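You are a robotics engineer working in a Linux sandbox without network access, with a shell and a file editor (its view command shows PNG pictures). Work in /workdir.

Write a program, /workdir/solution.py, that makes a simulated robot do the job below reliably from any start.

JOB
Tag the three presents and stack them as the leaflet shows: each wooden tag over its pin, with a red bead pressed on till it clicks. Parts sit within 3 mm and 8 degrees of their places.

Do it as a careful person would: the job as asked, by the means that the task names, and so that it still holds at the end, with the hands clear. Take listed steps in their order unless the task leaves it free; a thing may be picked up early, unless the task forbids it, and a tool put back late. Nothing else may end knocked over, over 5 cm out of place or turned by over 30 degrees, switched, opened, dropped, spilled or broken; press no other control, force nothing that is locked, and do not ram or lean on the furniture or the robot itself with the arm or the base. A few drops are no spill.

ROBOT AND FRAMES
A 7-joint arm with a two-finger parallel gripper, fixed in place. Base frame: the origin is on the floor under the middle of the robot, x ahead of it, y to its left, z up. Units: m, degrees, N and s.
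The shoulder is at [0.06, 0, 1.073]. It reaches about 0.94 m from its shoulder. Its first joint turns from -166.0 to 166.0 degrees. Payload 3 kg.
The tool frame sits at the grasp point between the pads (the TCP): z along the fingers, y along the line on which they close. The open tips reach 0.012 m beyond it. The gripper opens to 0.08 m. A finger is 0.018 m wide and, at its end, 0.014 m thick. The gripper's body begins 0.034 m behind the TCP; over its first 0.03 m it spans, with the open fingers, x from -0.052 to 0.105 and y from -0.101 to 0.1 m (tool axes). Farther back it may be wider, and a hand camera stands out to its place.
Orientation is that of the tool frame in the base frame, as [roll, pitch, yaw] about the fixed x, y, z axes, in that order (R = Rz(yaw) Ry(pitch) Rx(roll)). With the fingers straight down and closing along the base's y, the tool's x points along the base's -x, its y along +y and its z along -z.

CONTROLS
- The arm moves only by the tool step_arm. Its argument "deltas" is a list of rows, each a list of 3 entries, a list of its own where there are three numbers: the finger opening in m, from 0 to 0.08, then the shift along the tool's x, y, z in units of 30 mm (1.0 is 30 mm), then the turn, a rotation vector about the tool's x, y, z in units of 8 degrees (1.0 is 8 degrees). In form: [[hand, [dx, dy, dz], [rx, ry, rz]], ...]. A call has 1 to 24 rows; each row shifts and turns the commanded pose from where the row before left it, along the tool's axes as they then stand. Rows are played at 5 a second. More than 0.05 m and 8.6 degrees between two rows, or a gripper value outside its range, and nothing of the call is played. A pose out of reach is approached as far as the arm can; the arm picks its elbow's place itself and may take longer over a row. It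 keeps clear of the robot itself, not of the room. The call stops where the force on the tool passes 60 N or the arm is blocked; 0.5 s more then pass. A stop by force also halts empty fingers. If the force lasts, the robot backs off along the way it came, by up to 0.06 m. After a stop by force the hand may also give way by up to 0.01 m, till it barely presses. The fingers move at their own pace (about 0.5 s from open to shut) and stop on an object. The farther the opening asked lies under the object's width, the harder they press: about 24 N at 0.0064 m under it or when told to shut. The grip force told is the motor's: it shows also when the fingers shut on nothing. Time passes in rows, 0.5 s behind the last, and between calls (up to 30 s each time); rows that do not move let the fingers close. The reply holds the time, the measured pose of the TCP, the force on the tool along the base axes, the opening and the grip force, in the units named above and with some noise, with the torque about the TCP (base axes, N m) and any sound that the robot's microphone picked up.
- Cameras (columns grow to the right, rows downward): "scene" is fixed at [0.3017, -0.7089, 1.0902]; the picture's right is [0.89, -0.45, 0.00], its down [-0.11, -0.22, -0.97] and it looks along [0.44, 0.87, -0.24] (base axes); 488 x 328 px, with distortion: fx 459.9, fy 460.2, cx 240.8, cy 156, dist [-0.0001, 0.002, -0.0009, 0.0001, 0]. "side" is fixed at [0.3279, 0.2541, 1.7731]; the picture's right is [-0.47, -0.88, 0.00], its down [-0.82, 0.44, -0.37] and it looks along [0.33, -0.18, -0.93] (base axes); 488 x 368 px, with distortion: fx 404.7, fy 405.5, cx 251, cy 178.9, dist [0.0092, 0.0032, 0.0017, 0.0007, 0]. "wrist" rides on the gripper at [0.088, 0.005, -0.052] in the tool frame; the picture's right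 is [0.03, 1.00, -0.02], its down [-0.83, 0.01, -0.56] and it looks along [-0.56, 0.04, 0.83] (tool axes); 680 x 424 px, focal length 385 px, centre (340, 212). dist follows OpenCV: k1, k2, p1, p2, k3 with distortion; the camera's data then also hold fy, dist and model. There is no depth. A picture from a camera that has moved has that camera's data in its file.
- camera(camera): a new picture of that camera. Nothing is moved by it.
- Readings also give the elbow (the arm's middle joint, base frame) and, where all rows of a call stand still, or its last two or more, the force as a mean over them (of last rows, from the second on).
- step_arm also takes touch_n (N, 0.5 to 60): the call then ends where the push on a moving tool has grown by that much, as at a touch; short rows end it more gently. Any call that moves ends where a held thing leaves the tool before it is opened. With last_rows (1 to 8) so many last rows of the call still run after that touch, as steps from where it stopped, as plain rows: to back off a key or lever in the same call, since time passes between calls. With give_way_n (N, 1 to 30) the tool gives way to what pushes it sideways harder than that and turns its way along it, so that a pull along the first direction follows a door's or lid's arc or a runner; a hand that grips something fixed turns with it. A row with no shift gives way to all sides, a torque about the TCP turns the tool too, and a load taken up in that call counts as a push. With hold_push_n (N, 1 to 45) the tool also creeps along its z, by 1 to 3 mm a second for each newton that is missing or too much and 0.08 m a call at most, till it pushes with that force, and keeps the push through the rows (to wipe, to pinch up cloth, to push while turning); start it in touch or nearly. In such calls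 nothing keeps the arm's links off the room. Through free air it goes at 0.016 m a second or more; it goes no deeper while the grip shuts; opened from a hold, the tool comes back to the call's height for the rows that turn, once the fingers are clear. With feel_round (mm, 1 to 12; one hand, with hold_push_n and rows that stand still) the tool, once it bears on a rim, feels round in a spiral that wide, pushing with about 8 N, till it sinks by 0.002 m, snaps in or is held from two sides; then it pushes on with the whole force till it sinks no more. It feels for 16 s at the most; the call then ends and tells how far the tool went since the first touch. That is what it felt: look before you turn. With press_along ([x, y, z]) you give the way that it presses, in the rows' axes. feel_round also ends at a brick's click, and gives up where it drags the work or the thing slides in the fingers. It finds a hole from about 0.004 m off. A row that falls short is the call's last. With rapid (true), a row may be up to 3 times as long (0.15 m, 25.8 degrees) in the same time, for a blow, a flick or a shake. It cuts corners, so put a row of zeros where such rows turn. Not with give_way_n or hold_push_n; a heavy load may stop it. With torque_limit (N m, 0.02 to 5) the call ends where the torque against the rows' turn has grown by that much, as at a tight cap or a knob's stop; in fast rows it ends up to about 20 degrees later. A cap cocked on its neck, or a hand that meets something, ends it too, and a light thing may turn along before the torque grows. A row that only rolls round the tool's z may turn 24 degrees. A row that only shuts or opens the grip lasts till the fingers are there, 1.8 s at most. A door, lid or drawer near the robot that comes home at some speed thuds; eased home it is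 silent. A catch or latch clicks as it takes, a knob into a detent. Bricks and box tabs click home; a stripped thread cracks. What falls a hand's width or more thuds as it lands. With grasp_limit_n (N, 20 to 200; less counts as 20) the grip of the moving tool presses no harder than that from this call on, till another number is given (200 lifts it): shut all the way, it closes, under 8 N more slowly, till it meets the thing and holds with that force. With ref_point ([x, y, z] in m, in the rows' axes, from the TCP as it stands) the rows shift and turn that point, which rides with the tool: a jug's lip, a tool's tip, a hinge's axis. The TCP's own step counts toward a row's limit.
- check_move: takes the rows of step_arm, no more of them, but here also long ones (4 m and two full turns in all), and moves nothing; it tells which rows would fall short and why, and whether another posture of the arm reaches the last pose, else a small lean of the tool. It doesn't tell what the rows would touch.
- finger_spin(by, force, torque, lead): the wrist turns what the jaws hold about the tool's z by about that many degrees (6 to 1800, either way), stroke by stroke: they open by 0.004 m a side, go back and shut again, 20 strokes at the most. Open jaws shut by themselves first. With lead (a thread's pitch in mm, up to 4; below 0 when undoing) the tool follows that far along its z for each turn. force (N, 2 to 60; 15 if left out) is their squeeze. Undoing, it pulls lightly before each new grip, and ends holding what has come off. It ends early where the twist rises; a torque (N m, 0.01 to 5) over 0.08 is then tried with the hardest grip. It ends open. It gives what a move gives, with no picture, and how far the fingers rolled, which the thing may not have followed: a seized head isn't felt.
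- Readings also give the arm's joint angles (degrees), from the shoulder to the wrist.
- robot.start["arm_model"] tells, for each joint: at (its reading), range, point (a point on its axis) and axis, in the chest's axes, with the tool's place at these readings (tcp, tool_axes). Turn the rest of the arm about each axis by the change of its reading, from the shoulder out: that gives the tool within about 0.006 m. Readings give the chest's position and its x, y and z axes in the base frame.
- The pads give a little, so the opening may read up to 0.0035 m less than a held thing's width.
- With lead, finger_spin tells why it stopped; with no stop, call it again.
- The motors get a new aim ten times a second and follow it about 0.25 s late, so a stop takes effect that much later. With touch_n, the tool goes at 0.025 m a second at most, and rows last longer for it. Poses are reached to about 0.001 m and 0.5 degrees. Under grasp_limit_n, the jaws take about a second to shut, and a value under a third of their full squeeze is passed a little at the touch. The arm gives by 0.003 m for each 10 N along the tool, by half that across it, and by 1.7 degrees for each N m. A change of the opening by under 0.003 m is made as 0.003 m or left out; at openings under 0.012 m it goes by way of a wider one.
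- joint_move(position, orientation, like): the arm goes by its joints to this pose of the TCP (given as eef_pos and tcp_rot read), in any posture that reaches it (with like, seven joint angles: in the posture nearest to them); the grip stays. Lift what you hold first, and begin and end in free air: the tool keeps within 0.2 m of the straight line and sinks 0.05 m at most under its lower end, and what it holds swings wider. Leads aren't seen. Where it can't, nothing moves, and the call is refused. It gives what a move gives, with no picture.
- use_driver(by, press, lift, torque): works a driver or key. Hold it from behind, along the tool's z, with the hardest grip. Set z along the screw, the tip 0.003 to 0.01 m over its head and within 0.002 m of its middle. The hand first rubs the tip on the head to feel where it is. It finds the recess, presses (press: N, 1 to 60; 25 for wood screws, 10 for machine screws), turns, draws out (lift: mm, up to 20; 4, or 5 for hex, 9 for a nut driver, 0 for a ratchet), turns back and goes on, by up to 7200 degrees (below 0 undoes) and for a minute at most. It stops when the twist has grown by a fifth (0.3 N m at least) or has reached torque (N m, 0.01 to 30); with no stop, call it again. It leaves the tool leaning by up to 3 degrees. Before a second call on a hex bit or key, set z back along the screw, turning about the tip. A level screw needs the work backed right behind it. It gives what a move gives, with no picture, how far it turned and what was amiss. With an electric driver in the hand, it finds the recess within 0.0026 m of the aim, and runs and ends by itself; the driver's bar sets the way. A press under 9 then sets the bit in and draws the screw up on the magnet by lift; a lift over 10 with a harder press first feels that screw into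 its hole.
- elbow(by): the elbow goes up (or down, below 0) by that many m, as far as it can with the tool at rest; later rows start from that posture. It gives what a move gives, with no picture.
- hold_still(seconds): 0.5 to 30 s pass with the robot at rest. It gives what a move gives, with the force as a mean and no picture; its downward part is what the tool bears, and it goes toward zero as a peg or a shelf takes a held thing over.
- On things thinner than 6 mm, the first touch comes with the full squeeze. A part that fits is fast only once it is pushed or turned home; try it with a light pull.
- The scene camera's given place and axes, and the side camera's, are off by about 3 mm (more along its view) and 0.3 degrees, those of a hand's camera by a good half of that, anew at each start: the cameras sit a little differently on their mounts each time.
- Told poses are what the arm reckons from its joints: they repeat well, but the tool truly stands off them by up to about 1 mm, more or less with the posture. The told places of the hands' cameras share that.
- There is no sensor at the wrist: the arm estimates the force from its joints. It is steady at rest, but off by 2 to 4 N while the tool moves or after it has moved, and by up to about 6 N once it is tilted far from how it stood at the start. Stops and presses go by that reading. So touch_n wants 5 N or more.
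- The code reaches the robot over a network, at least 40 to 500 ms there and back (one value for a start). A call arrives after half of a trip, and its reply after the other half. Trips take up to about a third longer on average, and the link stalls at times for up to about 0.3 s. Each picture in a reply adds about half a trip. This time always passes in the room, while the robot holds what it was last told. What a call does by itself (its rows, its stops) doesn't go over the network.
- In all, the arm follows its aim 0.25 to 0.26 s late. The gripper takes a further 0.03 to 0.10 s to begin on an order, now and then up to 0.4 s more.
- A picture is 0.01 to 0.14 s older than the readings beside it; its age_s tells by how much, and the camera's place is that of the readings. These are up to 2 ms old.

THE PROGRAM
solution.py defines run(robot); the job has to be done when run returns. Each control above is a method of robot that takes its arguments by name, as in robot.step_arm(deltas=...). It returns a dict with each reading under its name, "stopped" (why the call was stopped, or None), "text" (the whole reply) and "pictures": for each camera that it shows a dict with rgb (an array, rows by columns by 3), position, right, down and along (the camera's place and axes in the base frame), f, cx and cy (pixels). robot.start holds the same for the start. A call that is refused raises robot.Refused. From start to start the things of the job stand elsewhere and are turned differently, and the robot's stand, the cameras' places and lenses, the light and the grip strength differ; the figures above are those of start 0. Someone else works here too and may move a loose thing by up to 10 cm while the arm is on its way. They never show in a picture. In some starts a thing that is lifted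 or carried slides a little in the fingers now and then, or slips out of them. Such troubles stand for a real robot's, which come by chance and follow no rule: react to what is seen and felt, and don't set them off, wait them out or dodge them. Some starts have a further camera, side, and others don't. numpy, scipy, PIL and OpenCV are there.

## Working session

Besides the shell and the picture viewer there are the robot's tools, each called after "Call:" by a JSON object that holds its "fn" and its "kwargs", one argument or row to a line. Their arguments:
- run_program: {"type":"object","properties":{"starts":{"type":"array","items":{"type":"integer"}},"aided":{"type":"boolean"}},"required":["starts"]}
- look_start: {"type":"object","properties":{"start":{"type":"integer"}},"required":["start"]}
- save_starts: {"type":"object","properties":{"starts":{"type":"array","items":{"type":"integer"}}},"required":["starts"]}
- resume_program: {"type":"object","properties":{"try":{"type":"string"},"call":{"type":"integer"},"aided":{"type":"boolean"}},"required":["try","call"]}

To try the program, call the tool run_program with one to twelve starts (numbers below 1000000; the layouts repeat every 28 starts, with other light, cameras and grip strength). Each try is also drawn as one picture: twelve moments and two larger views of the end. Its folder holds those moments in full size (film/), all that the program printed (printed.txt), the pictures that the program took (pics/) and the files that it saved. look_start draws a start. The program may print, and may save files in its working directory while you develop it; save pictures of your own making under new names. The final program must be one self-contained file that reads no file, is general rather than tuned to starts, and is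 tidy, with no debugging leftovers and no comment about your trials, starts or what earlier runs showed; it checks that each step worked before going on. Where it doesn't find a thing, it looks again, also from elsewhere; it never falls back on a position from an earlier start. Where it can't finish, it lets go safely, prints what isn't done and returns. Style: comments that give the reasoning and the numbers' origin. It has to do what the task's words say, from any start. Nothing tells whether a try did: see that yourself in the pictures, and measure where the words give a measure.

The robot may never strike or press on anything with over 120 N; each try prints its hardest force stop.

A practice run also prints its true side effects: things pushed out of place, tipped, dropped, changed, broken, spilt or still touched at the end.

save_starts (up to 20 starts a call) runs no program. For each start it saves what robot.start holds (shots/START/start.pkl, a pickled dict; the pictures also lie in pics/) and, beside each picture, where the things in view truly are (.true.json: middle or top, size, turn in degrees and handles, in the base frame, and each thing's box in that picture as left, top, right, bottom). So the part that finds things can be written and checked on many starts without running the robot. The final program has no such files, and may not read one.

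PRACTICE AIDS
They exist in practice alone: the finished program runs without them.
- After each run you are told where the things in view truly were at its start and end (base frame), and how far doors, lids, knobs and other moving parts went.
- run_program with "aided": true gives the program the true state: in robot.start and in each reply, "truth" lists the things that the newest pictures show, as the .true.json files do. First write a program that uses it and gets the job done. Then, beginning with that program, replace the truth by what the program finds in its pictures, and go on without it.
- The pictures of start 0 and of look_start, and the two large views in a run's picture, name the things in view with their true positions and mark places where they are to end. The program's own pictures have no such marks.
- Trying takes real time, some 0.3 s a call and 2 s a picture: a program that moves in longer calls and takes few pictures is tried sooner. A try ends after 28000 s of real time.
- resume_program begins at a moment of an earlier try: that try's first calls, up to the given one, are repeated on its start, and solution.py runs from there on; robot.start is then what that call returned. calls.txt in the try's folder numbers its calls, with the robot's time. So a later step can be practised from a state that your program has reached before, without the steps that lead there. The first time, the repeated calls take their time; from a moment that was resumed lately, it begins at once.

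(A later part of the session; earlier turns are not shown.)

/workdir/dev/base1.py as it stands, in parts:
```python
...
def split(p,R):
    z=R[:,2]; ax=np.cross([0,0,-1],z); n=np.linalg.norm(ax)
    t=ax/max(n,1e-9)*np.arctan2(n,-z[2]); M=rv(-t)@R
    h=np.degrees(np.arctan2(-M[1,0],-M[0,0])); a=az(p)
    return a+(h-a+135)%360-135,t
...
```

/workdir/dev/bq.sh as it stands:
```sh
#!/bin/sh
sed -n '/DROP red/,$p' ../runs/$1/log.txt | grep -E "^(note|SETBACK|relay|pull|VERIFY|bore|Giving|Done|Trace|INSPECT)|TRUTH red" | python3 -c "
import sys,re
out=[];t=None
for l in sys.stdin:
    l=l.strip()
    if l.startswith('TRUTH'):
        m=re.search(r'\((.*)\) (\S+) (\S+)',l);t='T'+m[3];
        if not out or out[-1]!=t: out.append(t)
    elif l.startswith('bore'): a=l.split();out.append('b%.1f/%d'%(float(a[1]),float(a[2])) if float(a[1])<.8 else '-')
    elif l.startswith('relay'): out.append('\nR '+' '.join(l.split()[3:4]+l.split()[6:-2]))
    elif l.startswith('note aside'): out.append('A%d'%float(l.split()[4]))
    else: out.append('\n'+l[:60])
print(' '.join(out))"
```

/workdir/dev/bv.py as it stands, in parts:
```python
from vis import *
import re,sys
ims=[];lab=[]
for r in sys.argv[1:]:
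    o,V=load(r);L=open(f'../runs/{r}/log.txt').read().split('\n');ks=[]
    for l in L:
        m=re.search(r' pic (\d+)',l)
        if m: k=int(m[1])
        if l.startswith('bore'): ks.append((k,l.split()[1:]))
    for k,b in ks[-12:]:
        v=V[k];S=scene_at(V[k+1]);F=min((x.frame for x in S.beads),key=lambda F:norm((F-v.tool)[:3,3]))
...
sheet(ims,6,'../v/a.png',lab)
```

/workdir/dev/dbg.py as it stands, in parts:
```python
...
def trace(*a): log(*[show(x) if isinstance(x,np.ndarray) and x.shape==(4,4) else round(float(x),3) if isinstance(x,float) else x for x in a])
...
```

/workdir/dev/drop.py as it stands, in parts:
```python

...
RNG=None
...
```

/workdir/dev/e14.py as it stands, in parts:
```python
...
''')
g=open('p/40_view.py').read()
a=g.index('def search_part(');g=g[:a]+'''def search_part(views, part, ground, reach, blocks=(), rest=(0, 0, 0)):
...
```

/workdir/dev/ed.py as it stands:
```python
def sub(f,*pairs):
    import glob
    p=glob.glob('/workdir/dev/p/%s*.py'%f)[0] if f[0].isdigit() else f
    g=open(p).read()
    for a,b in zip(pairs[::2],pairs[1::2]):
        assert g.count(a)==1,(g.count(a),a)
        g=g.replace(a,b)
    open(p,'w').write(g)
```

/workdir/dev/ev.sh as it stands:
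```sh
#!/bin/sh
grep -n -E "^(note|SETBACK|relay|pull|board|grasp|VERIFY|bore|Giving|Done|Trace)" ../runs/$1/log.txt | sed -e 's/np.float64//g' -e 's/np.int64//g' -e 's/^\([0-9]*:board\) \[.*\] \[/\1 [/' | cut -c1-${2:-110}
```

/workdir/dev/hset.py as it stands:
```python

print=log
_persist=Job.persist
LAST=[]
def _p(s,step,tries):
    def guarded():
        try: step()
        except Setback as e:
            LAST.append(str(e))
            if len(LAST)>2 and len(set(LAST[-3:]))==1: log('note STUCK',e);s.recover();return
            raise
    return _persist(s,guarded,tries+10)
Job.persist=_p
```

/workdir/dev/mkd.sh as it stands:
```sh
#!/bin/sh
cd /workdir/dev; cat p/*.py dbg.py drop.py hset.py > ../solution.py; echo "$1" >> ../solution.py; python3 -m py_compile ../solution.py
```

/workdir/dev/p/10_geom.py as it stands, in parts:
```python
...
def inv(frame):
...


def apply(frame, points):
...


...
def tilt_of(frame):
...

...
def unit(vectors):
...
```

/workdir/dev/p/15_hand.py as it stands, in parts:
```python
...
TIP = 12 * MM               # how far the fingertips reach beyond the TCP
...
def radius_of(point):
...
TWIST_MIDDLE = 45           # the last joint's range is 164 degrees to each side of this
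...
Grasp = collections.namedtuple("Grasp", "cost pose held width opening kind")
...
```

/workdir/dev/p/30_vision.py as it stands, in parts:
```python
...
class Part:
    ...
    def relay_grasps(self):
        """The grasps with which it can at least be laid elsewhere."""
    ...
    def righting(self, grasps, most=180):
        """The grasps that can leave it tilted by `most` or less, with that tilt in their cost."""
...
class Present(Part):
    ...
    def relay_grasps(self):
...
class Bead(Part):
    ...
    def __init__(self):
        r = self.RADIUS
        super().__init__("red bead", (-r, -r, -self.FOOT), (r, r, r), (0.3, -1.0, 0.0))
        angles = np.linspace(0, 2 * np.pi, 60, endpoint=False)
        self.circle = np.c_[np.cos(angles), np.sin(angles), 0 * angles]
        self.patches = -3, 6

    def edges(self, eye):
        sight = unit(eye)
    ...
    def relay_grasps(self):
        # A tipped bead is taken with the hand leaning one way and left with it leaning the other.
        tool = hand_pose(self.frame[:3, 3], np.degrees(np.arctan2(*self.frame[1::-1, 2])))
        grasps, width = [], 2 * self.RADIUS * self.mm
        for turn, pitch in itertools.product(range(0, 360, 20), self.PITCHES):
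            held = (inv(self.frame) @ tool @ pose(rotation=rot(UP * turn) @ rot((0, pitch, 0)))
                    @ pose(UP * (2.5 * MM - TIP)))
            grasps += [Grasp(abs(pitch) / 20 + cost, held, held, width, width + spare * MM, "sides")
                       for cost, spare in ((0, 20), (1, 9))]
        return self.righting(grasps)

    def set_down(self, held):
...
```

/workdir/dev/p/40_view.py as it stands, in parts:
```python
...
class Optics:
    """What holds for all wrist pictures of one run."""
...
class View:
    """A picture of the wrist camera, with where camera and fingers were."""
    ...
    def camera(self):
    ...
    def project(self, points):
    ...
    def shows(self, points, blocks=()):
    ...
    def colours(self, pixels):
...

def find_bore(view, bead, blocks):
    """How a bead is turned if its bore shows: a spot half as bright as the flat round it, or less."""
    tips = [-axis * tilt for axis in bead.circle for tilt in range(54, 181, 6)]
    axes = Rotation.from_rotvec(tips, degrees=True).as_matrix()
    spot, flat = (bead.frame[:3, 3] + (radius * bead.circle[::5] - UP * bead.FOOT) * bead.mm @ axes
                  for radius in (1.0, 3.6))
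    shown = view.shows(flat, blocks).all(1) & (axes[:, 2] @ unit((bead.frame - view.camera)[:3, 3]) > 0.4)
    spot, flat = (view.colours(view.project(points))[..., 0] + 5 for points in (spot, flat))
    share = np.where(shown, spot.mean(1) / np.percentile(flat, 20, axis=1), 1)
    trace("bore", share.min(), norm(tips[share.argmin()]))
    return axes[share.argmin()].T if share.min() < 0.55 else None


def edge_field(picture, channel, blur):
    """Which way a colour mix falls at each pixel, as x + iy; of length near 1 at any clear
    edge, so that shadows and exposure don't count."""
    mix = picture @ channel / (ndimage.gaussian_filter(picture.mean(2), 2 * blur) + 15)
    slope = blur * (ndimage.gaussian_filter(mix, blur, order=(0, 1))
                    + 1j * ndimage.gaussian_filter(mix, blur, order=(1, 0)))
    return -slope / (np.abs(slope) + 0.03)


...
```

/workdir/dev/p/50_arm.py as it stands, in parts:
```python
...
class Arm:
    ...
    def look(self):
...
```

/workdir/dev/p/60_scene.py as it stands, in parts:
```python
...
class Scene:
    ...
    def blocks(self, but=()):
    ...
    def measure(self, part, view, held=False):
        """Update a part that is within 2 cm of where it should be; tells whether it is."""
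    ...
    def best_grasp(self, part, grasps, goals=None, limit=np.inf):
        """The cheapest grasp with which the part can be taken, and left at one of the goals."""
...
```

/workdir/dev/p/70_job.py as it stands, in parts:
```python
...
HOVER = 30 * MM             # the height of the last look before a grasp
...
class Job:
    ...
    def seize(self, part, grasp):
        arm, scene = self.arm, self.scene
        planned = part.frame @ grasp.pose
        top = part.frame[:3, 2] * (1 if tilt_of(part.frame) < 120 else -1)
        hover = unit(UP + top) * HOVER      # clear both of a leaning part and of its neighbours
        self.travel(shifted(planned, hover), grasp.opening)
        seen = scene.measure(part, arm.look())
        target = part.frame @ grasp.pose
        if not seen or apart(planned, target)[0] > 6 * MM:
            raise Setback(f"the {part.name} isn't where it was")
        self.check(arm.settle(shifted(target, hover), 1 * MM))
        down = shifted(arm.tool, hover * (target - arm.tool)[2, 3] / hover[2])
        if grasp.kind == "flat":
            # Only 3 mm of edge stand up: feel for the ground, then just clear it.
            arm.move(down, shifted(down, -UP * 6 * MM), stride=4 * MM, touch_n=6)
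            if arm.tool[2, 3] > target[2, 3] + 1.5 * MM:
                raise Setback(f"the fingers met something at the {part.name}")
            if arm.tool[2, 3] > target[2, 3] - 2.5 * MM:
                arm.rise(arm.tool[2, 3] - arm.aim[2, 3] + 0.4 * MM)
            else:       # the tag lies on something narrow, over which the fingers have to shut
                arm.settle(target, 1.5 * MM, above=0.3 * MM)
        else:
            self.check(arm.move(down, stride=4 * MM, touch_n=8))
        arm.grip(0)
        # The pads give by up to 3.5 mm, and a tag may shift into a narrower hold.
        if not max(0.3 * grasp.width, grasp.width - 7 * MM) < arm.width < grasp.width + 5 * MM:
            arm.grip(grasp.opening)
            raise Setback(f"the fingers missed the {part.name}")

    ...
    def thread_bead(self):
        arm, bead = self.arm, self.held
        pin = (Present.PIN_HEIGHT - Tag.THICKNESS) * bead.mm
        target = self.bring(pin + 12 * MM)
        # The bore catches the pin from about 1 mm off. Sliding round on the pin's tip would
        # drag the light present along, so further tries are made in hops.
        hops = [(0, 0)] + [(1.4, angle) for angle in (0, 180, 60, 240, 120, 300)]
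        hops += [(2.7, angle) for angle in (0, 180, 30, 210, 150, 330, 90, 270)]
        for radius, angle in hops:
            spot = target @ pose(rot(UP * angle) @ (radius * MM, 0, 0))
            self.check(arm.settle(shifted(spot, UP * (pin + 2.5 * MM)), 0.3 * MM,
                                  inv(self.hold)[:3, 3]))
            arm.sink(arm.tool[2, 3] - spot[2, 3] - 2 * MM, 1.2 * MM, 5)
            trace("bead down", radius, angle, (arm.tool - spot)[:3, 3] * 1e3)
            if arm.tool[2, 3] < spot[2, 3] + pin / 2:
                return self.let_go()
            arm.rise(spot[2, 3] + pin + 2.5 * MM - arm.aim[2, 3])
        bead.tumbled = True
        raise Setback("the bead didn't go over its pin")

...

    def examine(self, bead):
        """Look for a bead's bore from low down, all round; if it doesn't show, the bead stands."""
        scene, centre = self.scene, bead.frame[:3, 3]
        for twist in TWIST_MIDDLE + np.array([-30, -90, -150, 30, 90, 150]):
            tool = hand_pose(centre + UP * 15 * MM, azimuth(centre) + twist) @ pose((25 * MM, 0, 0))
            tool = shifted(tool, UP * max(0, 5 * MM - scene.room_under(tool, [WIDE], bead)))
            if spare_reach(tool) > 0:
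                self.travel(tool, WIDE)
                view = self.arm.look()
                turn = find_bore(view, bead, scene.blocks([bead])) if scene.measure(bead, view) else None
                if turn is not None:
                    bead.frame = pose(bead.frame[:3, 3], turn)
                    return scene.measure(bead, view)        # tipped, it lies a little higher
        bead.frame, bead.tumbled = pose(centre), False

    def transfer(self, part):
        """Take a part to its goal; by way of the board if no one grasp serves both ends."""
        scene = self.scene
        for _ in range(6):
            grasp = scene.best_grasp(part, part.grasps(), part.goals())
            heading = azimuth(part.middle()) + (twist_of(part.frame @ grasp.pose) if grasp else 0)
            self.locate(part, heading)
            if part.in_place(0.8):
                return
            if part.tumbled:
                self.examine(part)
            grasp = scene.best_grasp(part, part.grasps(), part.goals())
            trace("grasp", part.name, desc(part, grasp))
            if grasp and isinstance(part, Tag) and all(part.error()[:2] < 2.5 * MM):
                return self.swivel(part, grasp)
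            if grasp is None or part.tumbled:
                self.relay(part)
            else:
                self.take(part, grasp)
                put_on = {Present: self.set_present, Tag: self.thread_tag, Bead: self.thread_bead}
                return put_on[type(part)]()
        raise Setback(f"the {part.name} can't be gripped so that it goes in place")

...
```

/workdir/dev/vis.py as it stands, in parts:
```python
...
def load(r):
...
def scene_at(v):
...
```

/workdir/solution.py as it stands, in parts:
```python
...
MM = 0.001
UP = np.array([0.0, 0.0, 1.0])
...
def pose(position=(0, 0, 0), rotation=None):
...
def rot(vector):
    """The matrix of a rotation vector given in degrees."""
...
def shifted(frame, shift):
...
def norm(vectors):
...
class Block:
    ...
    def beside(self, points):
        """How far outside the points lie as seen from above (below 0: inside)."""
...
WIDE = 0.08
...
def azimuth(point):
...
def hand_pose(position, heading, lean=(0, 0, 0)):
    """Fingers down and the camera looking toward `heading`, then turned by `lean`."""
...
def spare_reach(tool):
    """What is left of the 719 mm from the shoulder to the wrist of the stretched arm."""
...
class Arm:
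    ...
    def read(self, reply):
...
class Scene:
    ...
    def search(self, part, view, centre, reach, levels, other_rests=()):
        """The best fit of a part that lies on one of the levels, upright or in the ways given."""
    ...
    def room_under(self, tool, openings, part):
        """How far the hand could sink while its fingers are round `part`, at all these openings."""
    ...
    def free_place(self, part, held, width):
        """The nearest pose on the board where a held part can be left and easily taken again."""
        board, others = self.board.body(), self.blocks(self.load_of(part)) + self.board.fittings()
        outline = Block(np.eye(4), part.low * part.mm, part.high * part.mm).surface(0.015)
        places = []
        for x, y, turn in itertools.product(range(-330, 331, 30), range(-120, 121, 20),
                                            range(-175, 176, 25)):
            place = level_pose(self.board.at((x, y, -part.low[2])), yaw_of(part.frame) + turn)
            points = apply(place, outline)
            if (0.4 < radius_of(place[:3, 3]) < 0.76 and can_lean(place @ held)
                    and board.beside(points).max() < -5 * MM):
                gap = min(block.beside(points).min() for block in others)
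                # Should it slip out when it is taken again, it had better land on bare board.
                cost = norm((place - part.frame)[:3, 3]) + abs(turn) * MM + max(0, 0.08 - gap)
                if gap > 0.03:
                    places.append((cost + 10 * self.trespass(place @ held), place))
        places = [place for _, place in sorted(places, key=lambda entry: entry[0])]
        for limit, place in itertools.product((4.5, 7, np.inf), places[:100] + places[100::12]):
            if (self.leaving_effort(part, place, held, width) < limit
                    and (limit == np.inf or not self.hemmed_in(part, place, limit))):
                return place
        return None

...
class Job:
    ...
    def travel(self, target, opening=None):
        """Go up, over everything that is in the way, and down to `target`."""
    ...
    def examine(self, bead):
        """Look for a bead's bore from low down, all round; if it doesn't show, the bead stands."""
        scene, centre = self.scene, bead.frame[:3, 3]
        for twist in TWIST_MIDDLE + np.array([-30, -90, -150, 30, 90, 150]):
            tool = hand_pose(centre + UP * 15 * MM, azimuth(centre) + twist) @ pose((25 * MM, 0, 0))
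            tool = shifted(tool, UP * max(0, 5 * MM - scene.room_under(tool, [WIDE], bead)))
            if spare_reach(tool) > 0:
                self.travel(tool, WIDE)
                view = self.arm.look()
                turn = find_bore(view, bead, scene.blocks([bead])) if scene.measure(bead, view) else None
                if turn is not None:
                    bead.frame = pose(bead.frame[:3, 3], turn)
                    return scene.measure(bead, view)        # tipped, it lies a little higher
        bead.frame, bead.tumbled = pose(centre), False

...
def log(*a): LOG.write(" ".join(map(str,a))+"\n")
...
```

View /workdir/v/a.png

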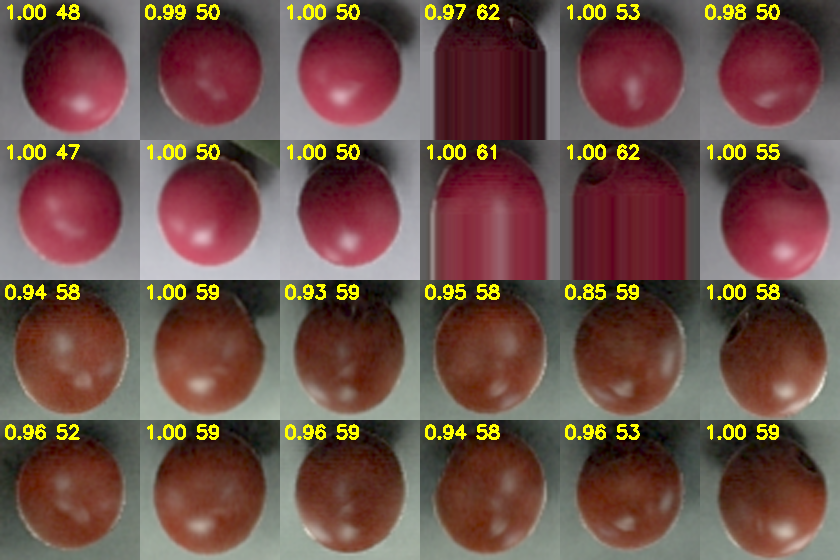

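```bash
cd /workdir/dev && cat > e23.py <<'EOF'
from ed import sub
sub('70', '''            tool = hand_pose(centre + UP * 15 * MM, azimuth(centre) + twist) @ pose((25 * MM, 0, 0))
            tool = shifted(tool, UP * max(0, 5 * MM - scene.room_under(tool, [WIDE], bead)))
            if spare_reach(tool) > 0:
                self.travel(tool, WIDE)
''', '''            tools = [hand_pose(centre, azimuth(centre) + twist) @ pose(rotation=rot((0, pitch, 0)))
                     @ pose(-UP * back * MM) for back, pitch in
                     ((15, -25), (25, -22), (35, -20), (50, -20), (70, -15), (110, -15))]
            tools = [tool for tool in tools
                     if spare_reach(tool) > 0 and scene.room_under(tool, [WIDE], bead) > 4 * MM]
            if tools:
                self.travel(tools[0], WIDE)
''')
sub('60', '''                gap = min(block.beside(points).min() for block in others)
                # Should it slip out when it is taken again, it had better land on bare board.
                cost = norm((place - part.frame)[:3, 3]) + abs(turn) * MM + max(0, 0.08 - gap)
                if gap > 0.03:
''', '''                gaps = np.min([block.beside(points) for block in others], 0)
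                # It is best where the hand, which reaches out by 13 cm, can turn freely round it.
                cost = (norm((place - part.frame)[:3, 3]) + abs(turn) * MM
                        + 1.3 * max(0, 0.13 - gaps.mean()))
                if gaps.min() > 0.03:
''')
sub('hset.py',"len(set(LAST[-3:]))==1:","len(set(LAST[-3:]))==1 and 'slipped' not in LAST[-1]:")
EOF
python3 e23.py; cat > res.py <<'EOF'

# practice: resume with the scene of an earlier try
def _survey(s):
    import base64
    T=pickle.loads(base64.b64decode(STATE))
    p=min(T,key=lambda p:norm(p['p']-s.arm.tool[:3,3]));S=s.scene
    s.arm.optics.correction=p['corr'];S.board.frame=s.home=p['board'];S.board.mm=p['mm']
    for part,(f,pl) in zip(S.parts,p['state']): part.frame=f;part.placed=pl;part.mm=p['mm'];part.clicked=pl and isinstance(part,Bead)
    for b in S.beads:
        if not b.placed and all(t.placed for t in S.tags): b.tumbled=True;break
Job.survey=_survey
EOF
cat > mkr.py <<'EOF'
# mkr.py "harness settings" run:pattern ... : resume at the 2nd picture after the last log line with pattern
import sys,pickle,base64,re,os
T=[]
for a in sys.argv[2:]:
    r,pat,n=a.split(':');L=open(f'../runs/{r}/log.txt').read().split('\n');P=pickle.load(open(f'../runs/{r}/pics.pkl','rb'))
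    i=[i for i,l in enumerate(L) if pat in l][int(n)]
    m=[re.search(r'#(\d+) pic (\d+)',l) for l in L[:i] if ' pic ' in l][-1];k=int(m[2])
    p={x:P[k][x] for x in ('p','corr','board','mm','state')};T.append(p);print(r,'call',m[1])
os.system(f'./mkd.sh "{sys.argv[1]}"')
open('../solution.py','a').write(open('res.py').read()+f'STATE={base64.b64encode(pickle.dumps(T))!r}\n')
EOF
python3 mkr.py "WHICH=range(7,9);SHARE=(0.3,.9);SEED=1;KEEP=True" "025_start213:bore:0" "025_start216:bore:0"
```

```text
025_start213 call 251
025_start216 call 300
```

Call:
{"fn": "resume_program", "kwargs": {
  "try": "025_start213",
  "call": 251,
  "aided": true
}}

```text
start 213: the program ran to its end; ended at 1106 s after 324 calls; force stops 0; side effects: none; picture: runs/026_start213/film.png
truly, at the start (base frame, m): big brown present middle [0.625, 0.547, 0.769], turned -139.0 degrees; slim green present middle [0.505, 0.747, 0.769], turned -136.0 degrees; starry present middle [0.381, 0.73, 0.769], turned -102.0 degrees; reindeer tag middle [0.827, 0.308, 0.751], turned -48.0 degrees; nutcracker tag middle [0.779, 0.365, 0.751], turned -25.0 degrees; candy cane tag middle [0.733, 0.42, 0.751], turned 132.0 degrees; red bead middle [0.725, 0.216, 0.749], turned -57.0 degrees; red bead middle [0.804, 0.253, 0.749], turned 50.0 degrees; red bead middle [0.703, 0.174, 0.749], turned 20.0 degrees; tagging board middle [0.586, 0.515, 0.741], turned -51.0 degrees
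truly, at the end (base frame, m): big brown present middle [0.545, 0.507, 0.769], turned -136.0 degrees; slim green present middle [0.543, 0.505, 0.811], turned -136.0 degrees; starry present middle [0.485, 0.448, 0.811], turned -136.0 degrees; reindeer tag middle [0.6, 0.555, 0.785], turned -136.0 degrees; nutcracker tag middle [0.546, 0.503, 0.828], turned -136.0 degrees; candy cane tag middle [0.487, 0.446, 0.828], turned -136.0 degrees; red bead middle [0.411, 0.665, 0.75], turned 157.0 degrees; red bead middle [0.804, 0.253, 0.749], turned 50.0 degrees; red bead middle [0.703, 0.174, 0.749], turned 20.0 degrees; tagging board middle [0.586, 0.515, 0.741], turned -51.0 degrees; tumbler middle [0.21, 0.902, 0.779], turned 140.0 degrees; tagging leaflet middle [0.809, 0.708, 0.866], turned -47.0 degrees
```

Call:
{"fn": "resume_program", "kwargs": {
  "try": "025_start216",
  "call": 300,
  "aided": true
}}

```text
start 216: the program ran to its end; ended at 993 s after 326 calls; force stops 0; side effects: none; picture: runs/027_start216/film.png
truly, at the start (base frame, m): big brown present middle [0.643, 0.505, 0.779], turned -83.0 degrees; slim green present middle [0.437, 0.816, 0.776], turned -135.0 degrees; starry present middle [0.396, 0.682, 0.779], turned 91.0 degrees; reindeer tag middle [0.823, 0.229, 0.761], turned -44.0 degrees; nutcracker tag middle [0.774, 0.298, 0.761], turned -39.0 degrees; candy cane tag middle [0.731, 0.347, 0.761], turned -48.0 degrees; red bead middle [0.734, 0.121, 0.759], turned -41.0 degrees; red bead middle [0.74, 0.151, 0.759], turned -12.0 degrees; red bead middle [0.672, 0.207, 0.759], turned -20.0 degrees
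truly, at the end (base frame, m): big brown present middle [0.573, 0.524, 0.779], turned -59.0 degrees; slim green present middle [0.574, 0.522, 0.821], turned -59.0 degrees; starry present middle [0.617, 0.452, 0.821], turned -59.0 degrees; reindeer tag middle [0.539, 0.589, 0.795], turned -60.0 degrees; nutcracker tag middle [0.577, 0.524, 0.838], turned -59.0 degrees; candy cane tag middle [0.62, 0.454, 0.838], turned -59.0 degrees; red bead middle [0.734, 0.121, 0.759], turned -41.0 degrees; red bead middle [0.74, 0.151, 0.759], turned -12.0 degrees; red bead middle [0.372, 0.679, 0.759], turned 110.0 degrees; spray bottle middle [0.207, 0.814, 0.878], turned -50.0 degrees; tagging board middle [0.591, 0.452, 0.751], turned -54.0 degrees
```

```bash
cd /workdir/dev && sed -i "s#sed -n '/DROP red/,\$p'#cat#" bq.sh; ./bq.sh 026_start213; ./bq.sh 027_start216; python3 bv.py 026_start213 027_start216
```

```text
T68 T0 - - T68 T69 
SETBACK the bead didn't go over its pin A0 T68 - - b0.6/78 - T67 
SETBACK the bead didn't go over its pin A0 T68 - - - - T72 T73 
note STUCK the bead didn't go over its pin A0
T0 T68 - - - - T70 
SETBACK the bead didn't go over its pin A0 T68 b0.8/66 - - - - T69 T68 
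SETBACK the bead didn't go over its pin A0 T68 - - b0.7/78 - T70 
note STUCK the bead didn't go over its pin A0
```

View /workdir/v/a.png

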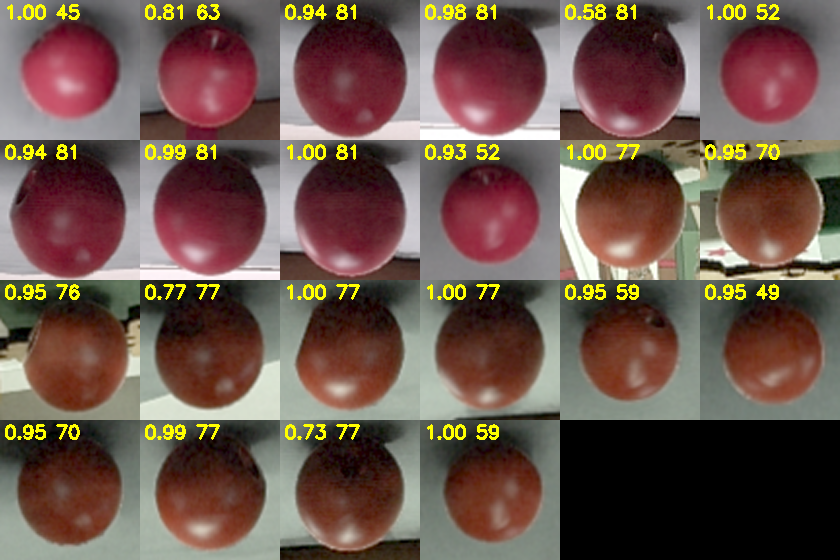

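```bash
cd /workdir/dev && cat > bore2.py <<'EOF'
from vis import *
import re,sys
def fb(view, bead, blocks, off, r0, r1, face):
    tips = [-axis * tilt for axis in bead.circle for tilt in range(60, 181, 6)]
    axes = Rotation.from_rotvec(tips, degrees=True).as_matrix()
    spot, flat = (bead.frame[:3, 3] + (radius * bead.circle[::2] - UP * bead.FOOT) * bead.mm @ axes for radius in (r0, r1))
    shown = view.shows(flat, blocks).all(1) & (axes[:, 2] @ unit((bead.frame - view.camera)[:3, 3]) > face)
    spot, flat = (np.log(view.colours(view.project(points))[..., 0] + off) for points in (spot, flat))
    d = np.where(shown, spot.mean(1) - flat.reshape(-1,2,5,3).mean((1,3)).min(1), 0)
    t=tips[d.argmin()]
    return np.exp(d.min()),norm(t),np.degrees(np.arctan2(t[1],t[0]))
E=[]
for r in ('026_start213','027_start216','025_start213','025_start216','025_start215'):
    o,V=load(r);L=open(f'../runs/{r}/log.txt').read().split('\n');cur=[]
    for l in L:
        m=re.search(r' pic (\d+)',l)
        if m: k=int(m[1])
        if l.startswith('bore'):
            v=V[k];S=scene_at(V[k+1]);b=min(S.beads,key=lambda b:norm((b.frame-v.tool)[:3,3]));cur.append((v,b))
        if l.startswith('grasp') and cur: E.append((r[2]+r[9:],cur));cur=[]
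D=pickle.load(open('bores.pkl','rb'));U=[]
for n,k,tilt,F,rec in D:
    if tilt<5:
        v=View(rec['pic'],pose(rec['p'],rec['R']),rec['w'],Optics());v.rec=rec;S=scene_at(v);b=S.beads[0];b.frame=F;U.append((v,b))
for par in ((2,1.2,3.6,.4),(2,1.2,3.2,.3)):
    print(par,'upright',np.sort([fb(v,b,[],*par)[0] for v,b in U])[:6])
    for n,cur in E: print(n,' '.join('%.2f/%d/%d'%x for x in sorted(fb(v,b,[],*par) for v,b in cur)[:4]))
EOF
python3 bore2.py; grep -c "red bead fit" ../runs/026_start213/log.txt;  grep "red bead fit" ../runs/027_start216/log.txt | cut -c1-100 | head
```

```text
(2, 1.2, 3.6, 0.4) upright [0.83 0.84 0.9  0.9  0.9  0.91]
6213 0.75/84/5 1.00/60/-180
6213 0.58/78/173 0.80/66/-114 0.92/66/-54 1.00/60/-180
6213 0.84/60/-114 0.85/60/-120 0.96/72/35 0.97/162/-6
7216 0.83/120/-168 0.91/138/47 0.91/126/17 0.93/60/-48
7216 0.65/72/17 0.72/78/0 0.75/66/-126 0.77/78/131
7216 0.52/78/-138 0.80/60/-114 0.94/132/59 0.97/138/-6
5213 0.91/114/-90 0.91/102/-150 0.93/72/-6 1.00/60/-180
5213 0.79/60/-114 0.98/162/-108 1.00/156/-138 1.00/162/113
5213 0.76/78/95 0.85/78/-150 0.93/84/-144 1.00/60/-180
5216 0.41/78/95 0.58/72/101 0.84/156/-174 0.92/162/119
5216 0.63/90/-138 0.87/168/23 0.89/150/-156 0.92/156/108
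5216 0.66/66/-168 0.76/72/126 0.90/156/-174 0.90/174/-144
5215 0.70/78/137 0.79/84/162 0.88/84/137 1.00/162/-108
5215 1.00/60/-180
(2, 1.2, 3.2, 0.3) upright [0.85 0.86 0.9  0.9  0.91 0.92]
6213 0.76/84/5 1.00/60/-180
6213 0.66/72/173 0.86/66/-120 0.94/156/5 1.00/60/-180
6213 0.86/60/-120 0.87/66/-108 0.96/168/0 0.99/72/35
7216 0.85/113/-174 0.92/132/11 0.92/144/-36 0.95/125/-60
7216 0.66/72/0 0.72/72/17 0.81/66/131 0.84/66/-126
7216 0.59/72/-132 0.86/60/-120 0.94/132/35 0.96/60/47
5213 0.86/78/167 0.92/150/173 0.94/66/-6 0.98/66/131
5213 0.83/60/-114 0.96/162/-66 0.99/156/101 0.99/150/-144
5213 0.76/78/101 0.86/78/-150 0.96/72/-144 1.00/60/-180
5216 0.33/78/95 0.50/72/101 0.86/156/-174 0.93/126/-48
5216 0.56/84/-138 0.86/156/-156 0.89/168/23 0.92/156/101
5216 0.63/60/-168 0.77/72/126 0.89/138/0 0.90/156/-156
5215 0.75/78/137 0.81/84/162 0.90/78/137 0.98/120/113
5215 1.00/60/-180
42
red bead fit 0.0 0.0 [741.1 151.  758.4] yaw 22.1 tilt 0.0 True None
red bead fit 0.0 0.0 [741.1 151.  758.4] yaw 22.1 tilt 0.0 True None
red bead fit 0.0 0.0 [734.2 121.3 758.4] yaw 22.1 tilt 0.0 True None
red bead fit 0.0 0.0 [734.2 121.3 758.4] yaw 22.1 tilt 0.0 True None
red bead fit 0.781 60.0 [372.1 679.3 756.3] yaw -88.6 tilt 0.1 True [[103, 27, 15], [77, 89, 79]]
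red bead fit 0.781 60.0 [372.1 679.3 756.3] yaw -88.6 tilt 0.1 True [[103, 27, 15], [77, 89, 79]]
red bead fit 0.781 60.0 [371.6 680.5 754.1] yaw -88.6 tilt 0.1 True [[103, 27, 15], [77, 89, 78]]
red bead fit 0.781 60.0 [371.7 680.4 754.4] yaw -88.6 tilt 0.1 True [[103, 27, 15], [77, 89, 78]]
red bead fit 0.781 60.0 [371.6 680.5 754.2] yaw -88.6 tilt 0.1 True [[103, 27, 15], [77, 89, 78]]
red bead fit 0.8 53.0 [375.6 678.3 758.9] yaw -88.6 tilt 0.1 True [[40, 11, 5], [110, 125, 109]]
```

```bash
cd /workdir/dev && cat > e24.py <<'EOF'
from ed import sub
g=open('p/40_view.py').read()
a=g.index('def find_bore');b=g.index('def edge_field')
g=g[:a]+'''def darkest_spot(view, bead, blocks):
    """The bead's turn that best explains a dark spot as its bore, and how bright that spot is
    against the flat round it. Opposite sides are averaged, so that shading cancels."""
    tips = [-axis * tilt for axis in bead.circle for tilt in range(66, 181, 6)]
    axes = Rotation.from_rotvec(tips, degrees=True).as_matrix()
    centre = bead.frame[:3, 3]
    spot, flat = (centre + (radius * bead.circle[::2] - UP * bead.FOOT) * bead.mm @ axes
                  for radius in (1.2, 3.6))
    shown = view.shows(flat, blocks).all(1) & (axes[:, 2] @ unit(centre - view.camera[:3, 3]) > 0.4)
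    spot, flat = (np.log(view.colours(view.project(points))[..., 0] + 2) for points in (spot, flat))
    share = np.exp(shown * (spot.mean(1) - flat.reshape(-1, 2, 5, 3).mean((1, 3)).min(1)))
    trace("bore", share.min(), norm(tips[share.argmin()]))
    return axes[share.argmin()].T, share.min()


'''+g[b:]
open('p/40_view.py','w').write(g)
g=open('p/70_job.py').read()
a=g.index('    def examine');b=g.index('    def transfer')
g=g[:a]+'''    def examine(self, bead):
        """Look for a bead's bore from low down, all round; if it doesn't show, the bead stands.

        On the shaded underside the bore is hard to tell from grain. So a faint spot counts only
        if the bead has just refused its pin.
        """
        scene, centre = self.scene, bead.frame[:3, 3]
        spots = [(np.eye(3), 0.95 if bead.refused else 0.6)]
        for twist in TWIST_MIDDLE + np.arange(-150, 151, 50):
            tools = [hand_pose(centre, azimuth(centre) + twist) @ pose(rotation=rot((0, pitch, 0)))
                     @ pose(-UP * back * MM) for back, pitch in
                     ((15, -25), (25, -22), (35, -20), (50, -20), (15, -5), (70, -15), (110, -15))]
            tools = [tool for tool in tools
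                     if spare_reach(tool) > 0 and scene.room_under(tool, [WIDE], bead) > 4 * MM]
            if tools and spots[-1][1] > 0.45:
                self.travel(tools[0], WIDE)
                view = self.arm.look()
                if scene.measure(bead, view):
                    spots.append(darkest_spot(view, bead, scene.blocks([bead])))
        bead.frame = pose(centre, min(spots, key=lambda spot: spot[1])[0])
        bead.tumbled, bead.refused = tilt_of(bead.frame) > 0, False

'''+g[b:]
open('p/70_job.py','w').write(g)
sub('70','''        bead.tumbled = True
        raise''','''        bead.tumbled = bead.refused = True
        raise''')
sub('30','''        self.patches = -3, 6
''','''        self.patches = -3, 6
        self.refused = False    # whether it has just failed to go over its pin
''')
sub('60','''+ 1.3 * max(0, 0.13 - gaps.mean()))''','''+ 1.3 * max(0, 0.13 - gaps.mean()) + max(0, radius_of(place[:3, 3]) - 0.66))''')
sub('hset.py',"len(LAST)>2 and len(set(LAST[-3:]))==1","len(LAST)>3 and len(set(LAST[-4:]))==1")
EOF
python3 e24.py; python3 mkr.py "WHICH=range(7,9);SHARE=(0.3,.9);SEED=1;KEEP=True" "025_start213:bore:0" "025_start216:bore:0"
```

```text
025_start213 call 251
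025_start216 call 300
```

Call:
{"fn": "resume_program", "kwargs": {
  "try": "025_start213",
  "call": 251,
  "aided": true
}}

```text
start 213: the program ran to its end; ended at 780 s after 128 calls; force stops 0; side effects: none; picture: runs/028_start213/film.png
truly, at the start (base frame, m): big brown present middle [0.625, 0.547, 0.769], turned -139.0 degrees; slim green present middle [0.505, 0.747, 0.769], turned -136.0 degrees; starry present middle [0.381, 0.73, 0.769], turned -102.0 degrees; reindeer tag middle [0.827, 0.308, 0.751], turned -48.0 degrees; nutcracker tag middle [0.779, 0.365, 0.751], turned -25.0 degrees; candy cane tag middle [0.733, 0.42, 0.751], turned 132.0 degrees; red bead middle [0.725, 0.216, 0.749], turned -57.0 degrees; red bead middle [0.804, 0.253, 0.749], turned 50.0 degrees; red bead middle [0.703, 0.174, 0.749], turned 20.0 degrees; tagging board middle [0.586, 0.515, 0.741], turned -51.0 degrees
truly, at the end (base frame, m): big brown present middle [0.546, 0.508, 0.769], turned -136.0 degrees; slim green present middle [0.545, 0.506, 0.811], turned -135.0 degrees; starry present middle [0.487, 0.449, 0.811], turned -136.0 degrees; reindeer tag middle [0.601, 0.556, 0.785], turned -136.0 degrees; nutcracker tag middle [0.547, 0.504, 0.828], turned -136.0 degrees; candy cane tag middle [0.489, 0.447, 0.828], turned -136.0 degrees; red bead middle [0.659, 0.484, 0.75], turned -123.0 degrees; red bead middle [0.806, 0.255, 0.749], turned 50.0 degrees; red bead middle [0.705, 0.175, 0.749], turned 21.0 degrees; tagging board middle [0.587, 0.516, 0.741], turned -51.0 degrees; tagging leaflet middle [0.809, 0.708, 0.866], turned -47.0 degrees
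```

Call:
{"fn": "resume_program", "kwargs": {
  "try": "025_start216",
  "call": 300,
  "aided": true
}}

```text
start 216: the program ran to its end; ended at 1840 s after 819 calls; force stops 0; side effects: none; picture: runs/029_start216/film.png
truly, at the start (base frame, m): big brown present middle [0.643, 0.505, 0.779], turned -83.0 degrees; slim green present middle [0.437, 0.816, 0.776], turned -135.0 degrees; starry present middle [0.396, 0.682, 0.779], turned 91.0 degrees; reindeer tag middle [0.823, 0.229, 0.761], turned -44.0 degrees; nutcracker tag middle [0.774, 0.298, 0.761], turned -39.0 degrees; candy cane tag middle [0.731, 0.347, 0.761], turned -48.0 degrees; red bead middle [0.734, 0.121, 0.759], turned -41.0 degrees; red bead middle [0.74, 0.151, 0.759], turned -12.0 degrees; red bead middle [0.672, 0.207, 0.759], turned -20.0 degrees
truly, at the end (base frame, m): big brown present middle [0.573, 0.524, 0.779], turned -59.0 degrees; slim green present middle [0.574, 0.52, 0.821], turned -60.0 degrees; starry present middle [0.617, 0.451, 0.821], turned -58.0 degrees; reindeer tag middle [0.539, 0.588, 0.795], turned -59.0 degrees; nutcracker tag middle [0.577, 0.523, 0.838], turned -59.0 degrees; candy cane tag middle [0.621, 0.453, 0.838], turned -56.0 degrees; red bead middle [0.589, 0.49, 0.802], turned -123.0 degrees; red bead middle [0.61, 0.541, 0.847], turned -2.0 degrees; red bead middle [0.549, 0.596, 0.805], turned 17.0 degrees; tagging board middle [0.591, 0.452, 0.751], turned -54.0 degrees; tagging leaflet middle [0.887, 0.567, 0.876], turned -59.0 degrees
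```

```bash
cd /workdir/dev && ./bq.sh 028_start213; ./bq.sh 029_start216
```

```text
T68 T0 - - - b0.5/78 
R 7.6s L[76 16] tw103 
SETBACK the arm was stopped (stopped in row 2: the force on  T68 T0 - - - - b0.5/72 
R 6.9s L[70 15] tw103 
SETBACK the arm was stopped (stopped in row 2: the force on  T68 T0 - - - - b0.5/72 
R 6.9s L[70 15] tw103 
SETBACK the arm was stopped (stopped in row 2: the force on  - - - - b0.5/78 
R 7.6s L[76 16] tw103 
note STUCK the arm was stopped (stopped in row 2: the force 
T0 T68 - - - - - b0.6/72 - 
R 4.6s L[-8 72] tw-18 T68 A35 T123 - - - b0.1/126 
R 12.9s L[ 74 102] tw92 T124 A102 T146 b0.4/150 
R 15.6s L[147 -31] tw47 T144 A125 T0 T123 b0.3/126 
R 11.9s L[101 -47] tw131 T125 A83 T68 - - - - b0.7/66 - T68 
SETBACK the bead didn't go over its pin A0 T68 - - - - - b0.7/72 
R 3.2s L[-38 28] tw-2 T73 A7 T123 - b0.7/126 b0.1/126 
R 9.5s L[101 -17] tw168 T126 A63 T68 - - - - b0.6/66 b0.5/78 b0.6/72 
R 4.6s L[27 46] tw-94 T68 A13 T0 b0.8/132 - - - - b0.7/72 b0.8/66 T0 
VERIFY red bead True [ 0.54  1.41 30.5 ] T0 
note DROP red bead 12 16 
SETBACK the red bead slipped out of the fingers T0 - b0.8/66 - - - - - T0 T1 T0 
VERIFY red bead True [ 0.17  1.41 60.43] T0 
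note DROP red bead 10 21 
SETBACK the red bead slipped out of the fingers T106 - b0.4/120 
R 10.5s L[ 37 -114] tw161 T106 A81 T68 - - - b0.7/150 b0.5/72 b0.6/78 
R 3.9s L[-3 32] tw171 T68 A7 T0 - - - - - - - T4 T2 
VERIFY red bead False [3.66 1.99 1.44] 
SETBACK the red bead doesn't sit right on the starry present T3 T4 
INSPECT starry present True [3.31 0.   1.3 ] T4 T123 
VERIFY starry present True [0.94 0.   0.37] b0.7/78 b0.4/126 
R None 
SETBACK the red bead can't be gripped where it lies b0.7/96 b0.3/126 
R None 
SETBACK the red bead can't be gripped where it lies b0.7/66 b0.5/132 
R None 
SETBACK the red bead can't be gripped where it lies b0.8/96 b0.4/132 
R None 
note STUCK the red bead can't be gripped where it lies
```

```bash
cd /workdir/dev && f=../runs/029_start216/log.txt; n=$(grep -n "VERIFY red bead False" $f | cut -d: -f1); sed -n "$((n-34)),$((n+1))p" $f | sed -e 's/q \[[^]]*\] *//' -e 's/\[\[.*//' | cut -c1-120; echo; grep -n "TRUTH starry\|TRUTH slim" $f | uniq -f1 | head; echo $n; grep -m1 -A6 "^relay" ../runs/028_start213/log.txt | cut -c1-220
```

```text
   #636 pic 139
      TRUTH red bead (0.664, 0.156, 0.78) -77.0 4
red bead fit 0.824 34.0 [663.3 157.3 778.4] yaw 0.1 tilt 0.2 True 
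red bead fit 0.824 34.0 [663.3 157.3 778.4] yaw 0.1 tilt 0.2 True 
red bead fit 0.824 34.0 [663.2 157.5 778.3] yaw 0.1 tilt 0.2 True 
red bead fit 0.824 34.0 [663.2 157.5 778.3] yaw 0.1 tilt 0.2 True 
red bead fit 0.824 34.0 [662.6 158.1 777.7] yaw 0.1 tilt 0.2 True 
red bead is 0.824 34.0 [663.4 157.2 778.5] yaw 0.1 tilt 0.2
hold change [-0.1  0.5  0.6] yaw 0.0 tilt 0.0
   #637 1554.7 step_ n=13  [647.2 469.5 874.7] F [0.0, -1.07, 1.61] w 15.1 
   #638 pic 140
      TRUTH red bead (0.647, 0.469, 0.868) -136.0 4
red bead is 1.0 34.0 [647.3 470.  867.3] yaw -58.9 tilt 0.2
hold change [-0.2 -0.3 -0.1] yaw 0.0 tilt 0.0
starry present is 1.0 176.0 [616.7 451.9 836.4] yaw -58.7 tilt 0.0
   #639 1556.3 step_ n=4  [646.7 469.4 865.8] F [0.3, 0.8, 1.1] w 15.1 
settle 0 [-0.37  0.12 -0.84]
   #640 1557.7 step_ n=4  [646.2 470.  864.6] F [-0.1, 0.1, 0.3] w 15.1 
settle 1 [ 0.13 -0.48  0.36]
   #641 1559.1 step_ n=4  [646.4 469.7 864.9] F [-0.1, -0.4, 1.7] w 15.1 
settle 2 [-0.07 -0.18  0.06]
   #642 1561.3 step_ n=8 {'touch_n': 5} [646.2 469.9 855.5] F [-0.4, -0.6, 2.8] w 15.1 
bead down 0 0 [-0.14  0.41  1.99]
   #643 1562.5 step_ n=2  [646.2 469.8 855.5] F [-0.47, -0.67, 1.99] w 24.1 
   #644 1563.6 step_ n=3  [646.3 469.9 885.9] F [-0.1, -0.3, -0.2] w 24.1 
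   #645 1564.4 step_ n=1  [646.  470.  916.7] F [0.9, 0.0, 1.4] w 24.1 
   #646 1566.8 step_ n=5  [661.2 462.8 950. ] F [-0.04, 0.18, 1.23] w 79.6 
   #647 pic 141
      TRUTH starry present (0.613, 0.451, 0.821) -57.0 0
      TRUTH candy cane tag (0.616, 0.453, 0.838) -56.0 0
      TRUTH red bead (0.63, 0.47, 0.943) -135.0 2
starry present is 0.971 152.0 [613.3 451.8 836.4] yaw -57.5 tilt 0.0
red bead fit 0.067 59.0 [649.  471.3 848.1] yaw -58.9 tilt 0.2 True 
red bead fit 0.067 59.0 [649.  471.3 848.1] yaw -58.9 tilt 0.2 True 
VERIFY red bead False [3.66 1.99 1.44]
SETBACK the red bead doesn't sit right on the starry present

5:      TRUTH slim green present (0.574, 0.521, 0.821) -59.0 0
6:      TRUTH starry present (0.617, 0.451, 0.821) -59.0 0
151:      TRUTH starry present (0.617, 0.452, 0.821) -59.0 0
880:      TRUTH slim green present (0.574, 0.52, 0.821) -60.0 0
1139:      TRUTH starry present (0.613, 0.451, 0.821) -57.0 0
1206:      TRUTH starry present (0.613, 0.452, 0.841) -58.0 0
1215:      TRUTH starry present (0.616, 0.452, 0.85) -59.0 0
1230:      TRUTH starry present (0.617, 0.451, 0.821) -58.0 0
1145
relay red bead 7.6s y-10 sh0 L[76 16] tw103 tilt 78.0
   #20 549.2 step_ n=2  [660.6 478.9 805. ] F [-0.7, 0.5, 0.4] w 79.9 q [26, 66, 14, 55, 13, 65, -108]  
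   #21 551.6 step_ n=6  [653.3 501.2 849.6] F [-1.6, -1.7, 1.2] w 36.5 q [38, 58, 4, 60, -3, 61, -100]  
   #22 555.2 step_ n=3 {'touch_n': 10} [653.3 502.7 796.6] F [-0.2, -2.8, 1.3] w 36.4 q [38, 64, 4, 58, -4, 58, -100] stopped in row 2: the force on the tool changed by as much as was asked; the commanded pose now lies o
SETBACK the arm was stopped (stopped in row 2: the force on the tool changed by as much as was asked; the commanded pose now lies on the row's line, as far along as the tool got)
   #23 556.5 step_ n=2  [652.4 501.6 816.4] F [-0.1, -1.0, 0.0] w 36.5 q [38, 62, 4, 60, -4, 59, -100]  
Trying again: the arm was stopped (stopped in row 2: the force on the tool changed by as much as was asked; the commanded pose now lies on the row's line, as far along as the tool got).
```

```bash
cd /workdir/dev && cat > e25.py <<'EOF'
from ed import sub
sub('70','''        hover = unit(UP + top) * HOVER      # clear both of a leaning part and of its neighbours
''','''        # A leaning part is approached aslant, if its neighbours allow.
        hover = max(unit(UP + top) * HOVER, UP * HOVER, key=lambda way:
                    min(5 * MM, scene.room_under(shifted(planned, way), [grasp.opening], part)))
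''')
g=open('p/30_vision.py').read()
a=g.index("        tool = hand_pose(self.frame[:3, 3], np.degrees");b=g.index("        return self.righting(grasps)\n")
g=g[:a]+'''        grasps, width = [], 2 * self.RADIUS * self.mm
        for heading, pitch, shift in itertools.product(range(0, 360, 8), self.PITCHES, (0, -4, 4)):
            held = (inv(self.frame) @ hand_pose(self.frame[:3, 3], heading)
                    @ pose(rotation=rot((0, pitch, 0))) @ pose((shift * MM, 0, 2.5 * MM - TIP)))
            cost = abs(pitch) / 30 + abs(shift)
            grasps += [Grasp(cost, held, held, width, width + 20 * MM, "sides"),
                       Grasp(cost + 1, held, held, width, width + 9 * MM, "sides")]
'''+g[b:]
open('p/30_vision.py','w').write(g)
EOF
python3 e25.py; python3 - <<'EOF'
from vis import *
o,V=load('029_start216');S=scene_at(V[-1]);t=S.beads[2];t0=time.time();g=S.best_grasp(t,t.relay_grasps());print(g and g.cost,time.time()-t0,apply(inv(S.brown.frame),t.frame[:3,3])/t.mm)
EOF
f=../runs/029_start216/log.txt; sed -n '1145,$p' $f | grep -E "TRUTH red|step_" | awk '/step_/{t=$2;w=$0} /TRUTH/{print t,$0}' | head -8; grep -n "TRUTH.* tag .* 1[0-9][0-9]$" ../runs/02[23]_*/log.txt | awk -F: '!s[$1]++' | cut -c1-120
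```

```text
None 5.044897556304932 [40.26 -4.88  9.  ]
1572.3       TRUTH red bead (0.494, 0.153, 1.121) 169.0 3
1576.5       TRUTH red bead (0.291, 0.395, 1.123) -151.0 3
1579.4       TRUTH red bead (0.398, 0.547, 1.02) -153.0 3
1583.2       TRUTH red bead (0.627, 0.231, 1.021) 170.0 3
1588.0       TRUTH red bead (0.533, 0.513, 0.972) -180.0 3
1592.7       TRUTH red bead (0.563, 0.562, 0.974) 90.0 4
1602.2       TRUTH red bead (0.611, 0.535, 0.974) 0.0 4
1610.0       TRUTH red bead (0.594, 0.456, 0.928) -179.0 4
../runs/023_start216/log.txt:610:      TRUTH candy cane tag (0.709, 0.302, 0.753) -169.0 180
```

```bash
cd /workdir/dev && python3 - <<'EOF'
from ed import sub
sub('30',"self.PITCHES, (0, -4, 4)):","self.PITCHES, (0, -5, 5)):","range(0, 360, 8)","range(0, 360, 7)")
from vis import *
o,V=load('029_start216');S=scene_at(V[-1]);t=S.beads[2];t0=time.time();g=S.best_grasp(t,t.relay_grasps());print(g and g.cost,time.time()-t0)
EOF
./ev.sh 023_start216 90 | sed -n '/DROP candy/,$p' | head -14; python3 mkr.py "WHICH=();SHARE=(0.3,.9);SEED=1;KEEP=True" "023_start216:relay candy:0"
```

```text
17.212254763146046 2.8917574882507324
600:note DROP candy cane tag 3 6
604:SETBACK the candy cane tag slipped out of the fingers
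626:grasp candy cane tag None
627:relay candy cane tag None tilt 180.0
628:note slide [ 45.   -77.94   0.  ] [ 0. -0.  0.]
655:grasp candy cane tag None
656:relay candy cane tag 15.2f y-12 sh0 L[-165    0] tw-106 tilt 180.0
666:SETBACK the fingers missed the candy cane tag
686:grasp candy cane tag None
687:relay candy cane tag 15.2f y-12 sh0 L[-165    0] tw-106 tilt 180.0
697:SETBACK the fingers missed the candy cane tag
714:grasp candy cane tag None
715:relay candy cane tag 15.0f y-12 sh0 L[-165    0] tw-103 tilt 180.0
725:note STUCK the fingers missed the candy cane tag
023_start216 call 321
```

Call:
{"fn": "resume_program", "kwargs": {
  "try": "023_start216",
  "call": 321,
  "aided": true
}}

```text
start 216: the program ran to its end; ended at 792 s after 119 calls; force stops 0; side effects: none; picture: runs/030_start216/film.png
truly, at the start (base frame, m): big brown present middle [0.643, 0.505, 0.779], turned -83.0 degrees; slim green present middle [0.437, 0.816, 0.776], turned -135.0 degrees; starry present middle [0.396, 0.682, 0.779], turned 91.0 degrees; reindeer tag middle [0.823, 0.229, 0.761], turned -44.0 degrees; nutcracker tag middle [0.774, 0.298, 0.761], turned -39.0 degrees; candy cane tag middle [0.731, 0.347, 0.761], turned -48.0 degrees; red bead middle [0.734, 0.121, 0.759], turned -41.0 degrees; red bead middle [0.74, 0.151, 0.759], turned -12.0 degrees; red bead middle [0.672, 0.207, 0.759], turned -20.0 degrees
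truly, at the end (base frame, m): big brown present middle [0.59, 0.457, 0.779], turned -77.0 degrees; slim green present middle [0.591, 0.454, 0.821], turned -77.0 degrees; starry present middle [0.609, 0.375, 0.821], turned -77.0 degrees; reindeer tag middle [0.578, 0.529, 0.795], turned -77.0 degrees; nutcracker tag middle [0.596, 0.455, 0.838], turned -77.0 degrees; candy cane tag middle [0.765, 0.209, 0.753], turned -163.0 degrees; red bead middle [0.737, 0.116, 0.759], turned -41.0 degrees; red bead middle [0.744, 0.146, 0.759], turned -12.0 degrees; red bead middle [0.676, 0.203, 0.759], turned -19.0 degrees; brass candle cup middle [0.993, 0.116, 0.766], turned -55.0 degrees; pen pot middle [0.911, 0.011, 0.792], turned 9.0 degrees; tagging board middle [0.594, 0.447, 0.751], turned -54.0 degrees; brass candle cup middle [1.051, 0.155, 0.766], turned -55.0 degrees; brass candle cup middle [1.041, 0.047, 0.766], turned -55.0 degrees; tagging leaflet middle [0.887, 0.567, 0.876], turned -59.0 degrees; beeswax candle middle [1.104, 0.259, 0.794], turned -55.0 degrees
```

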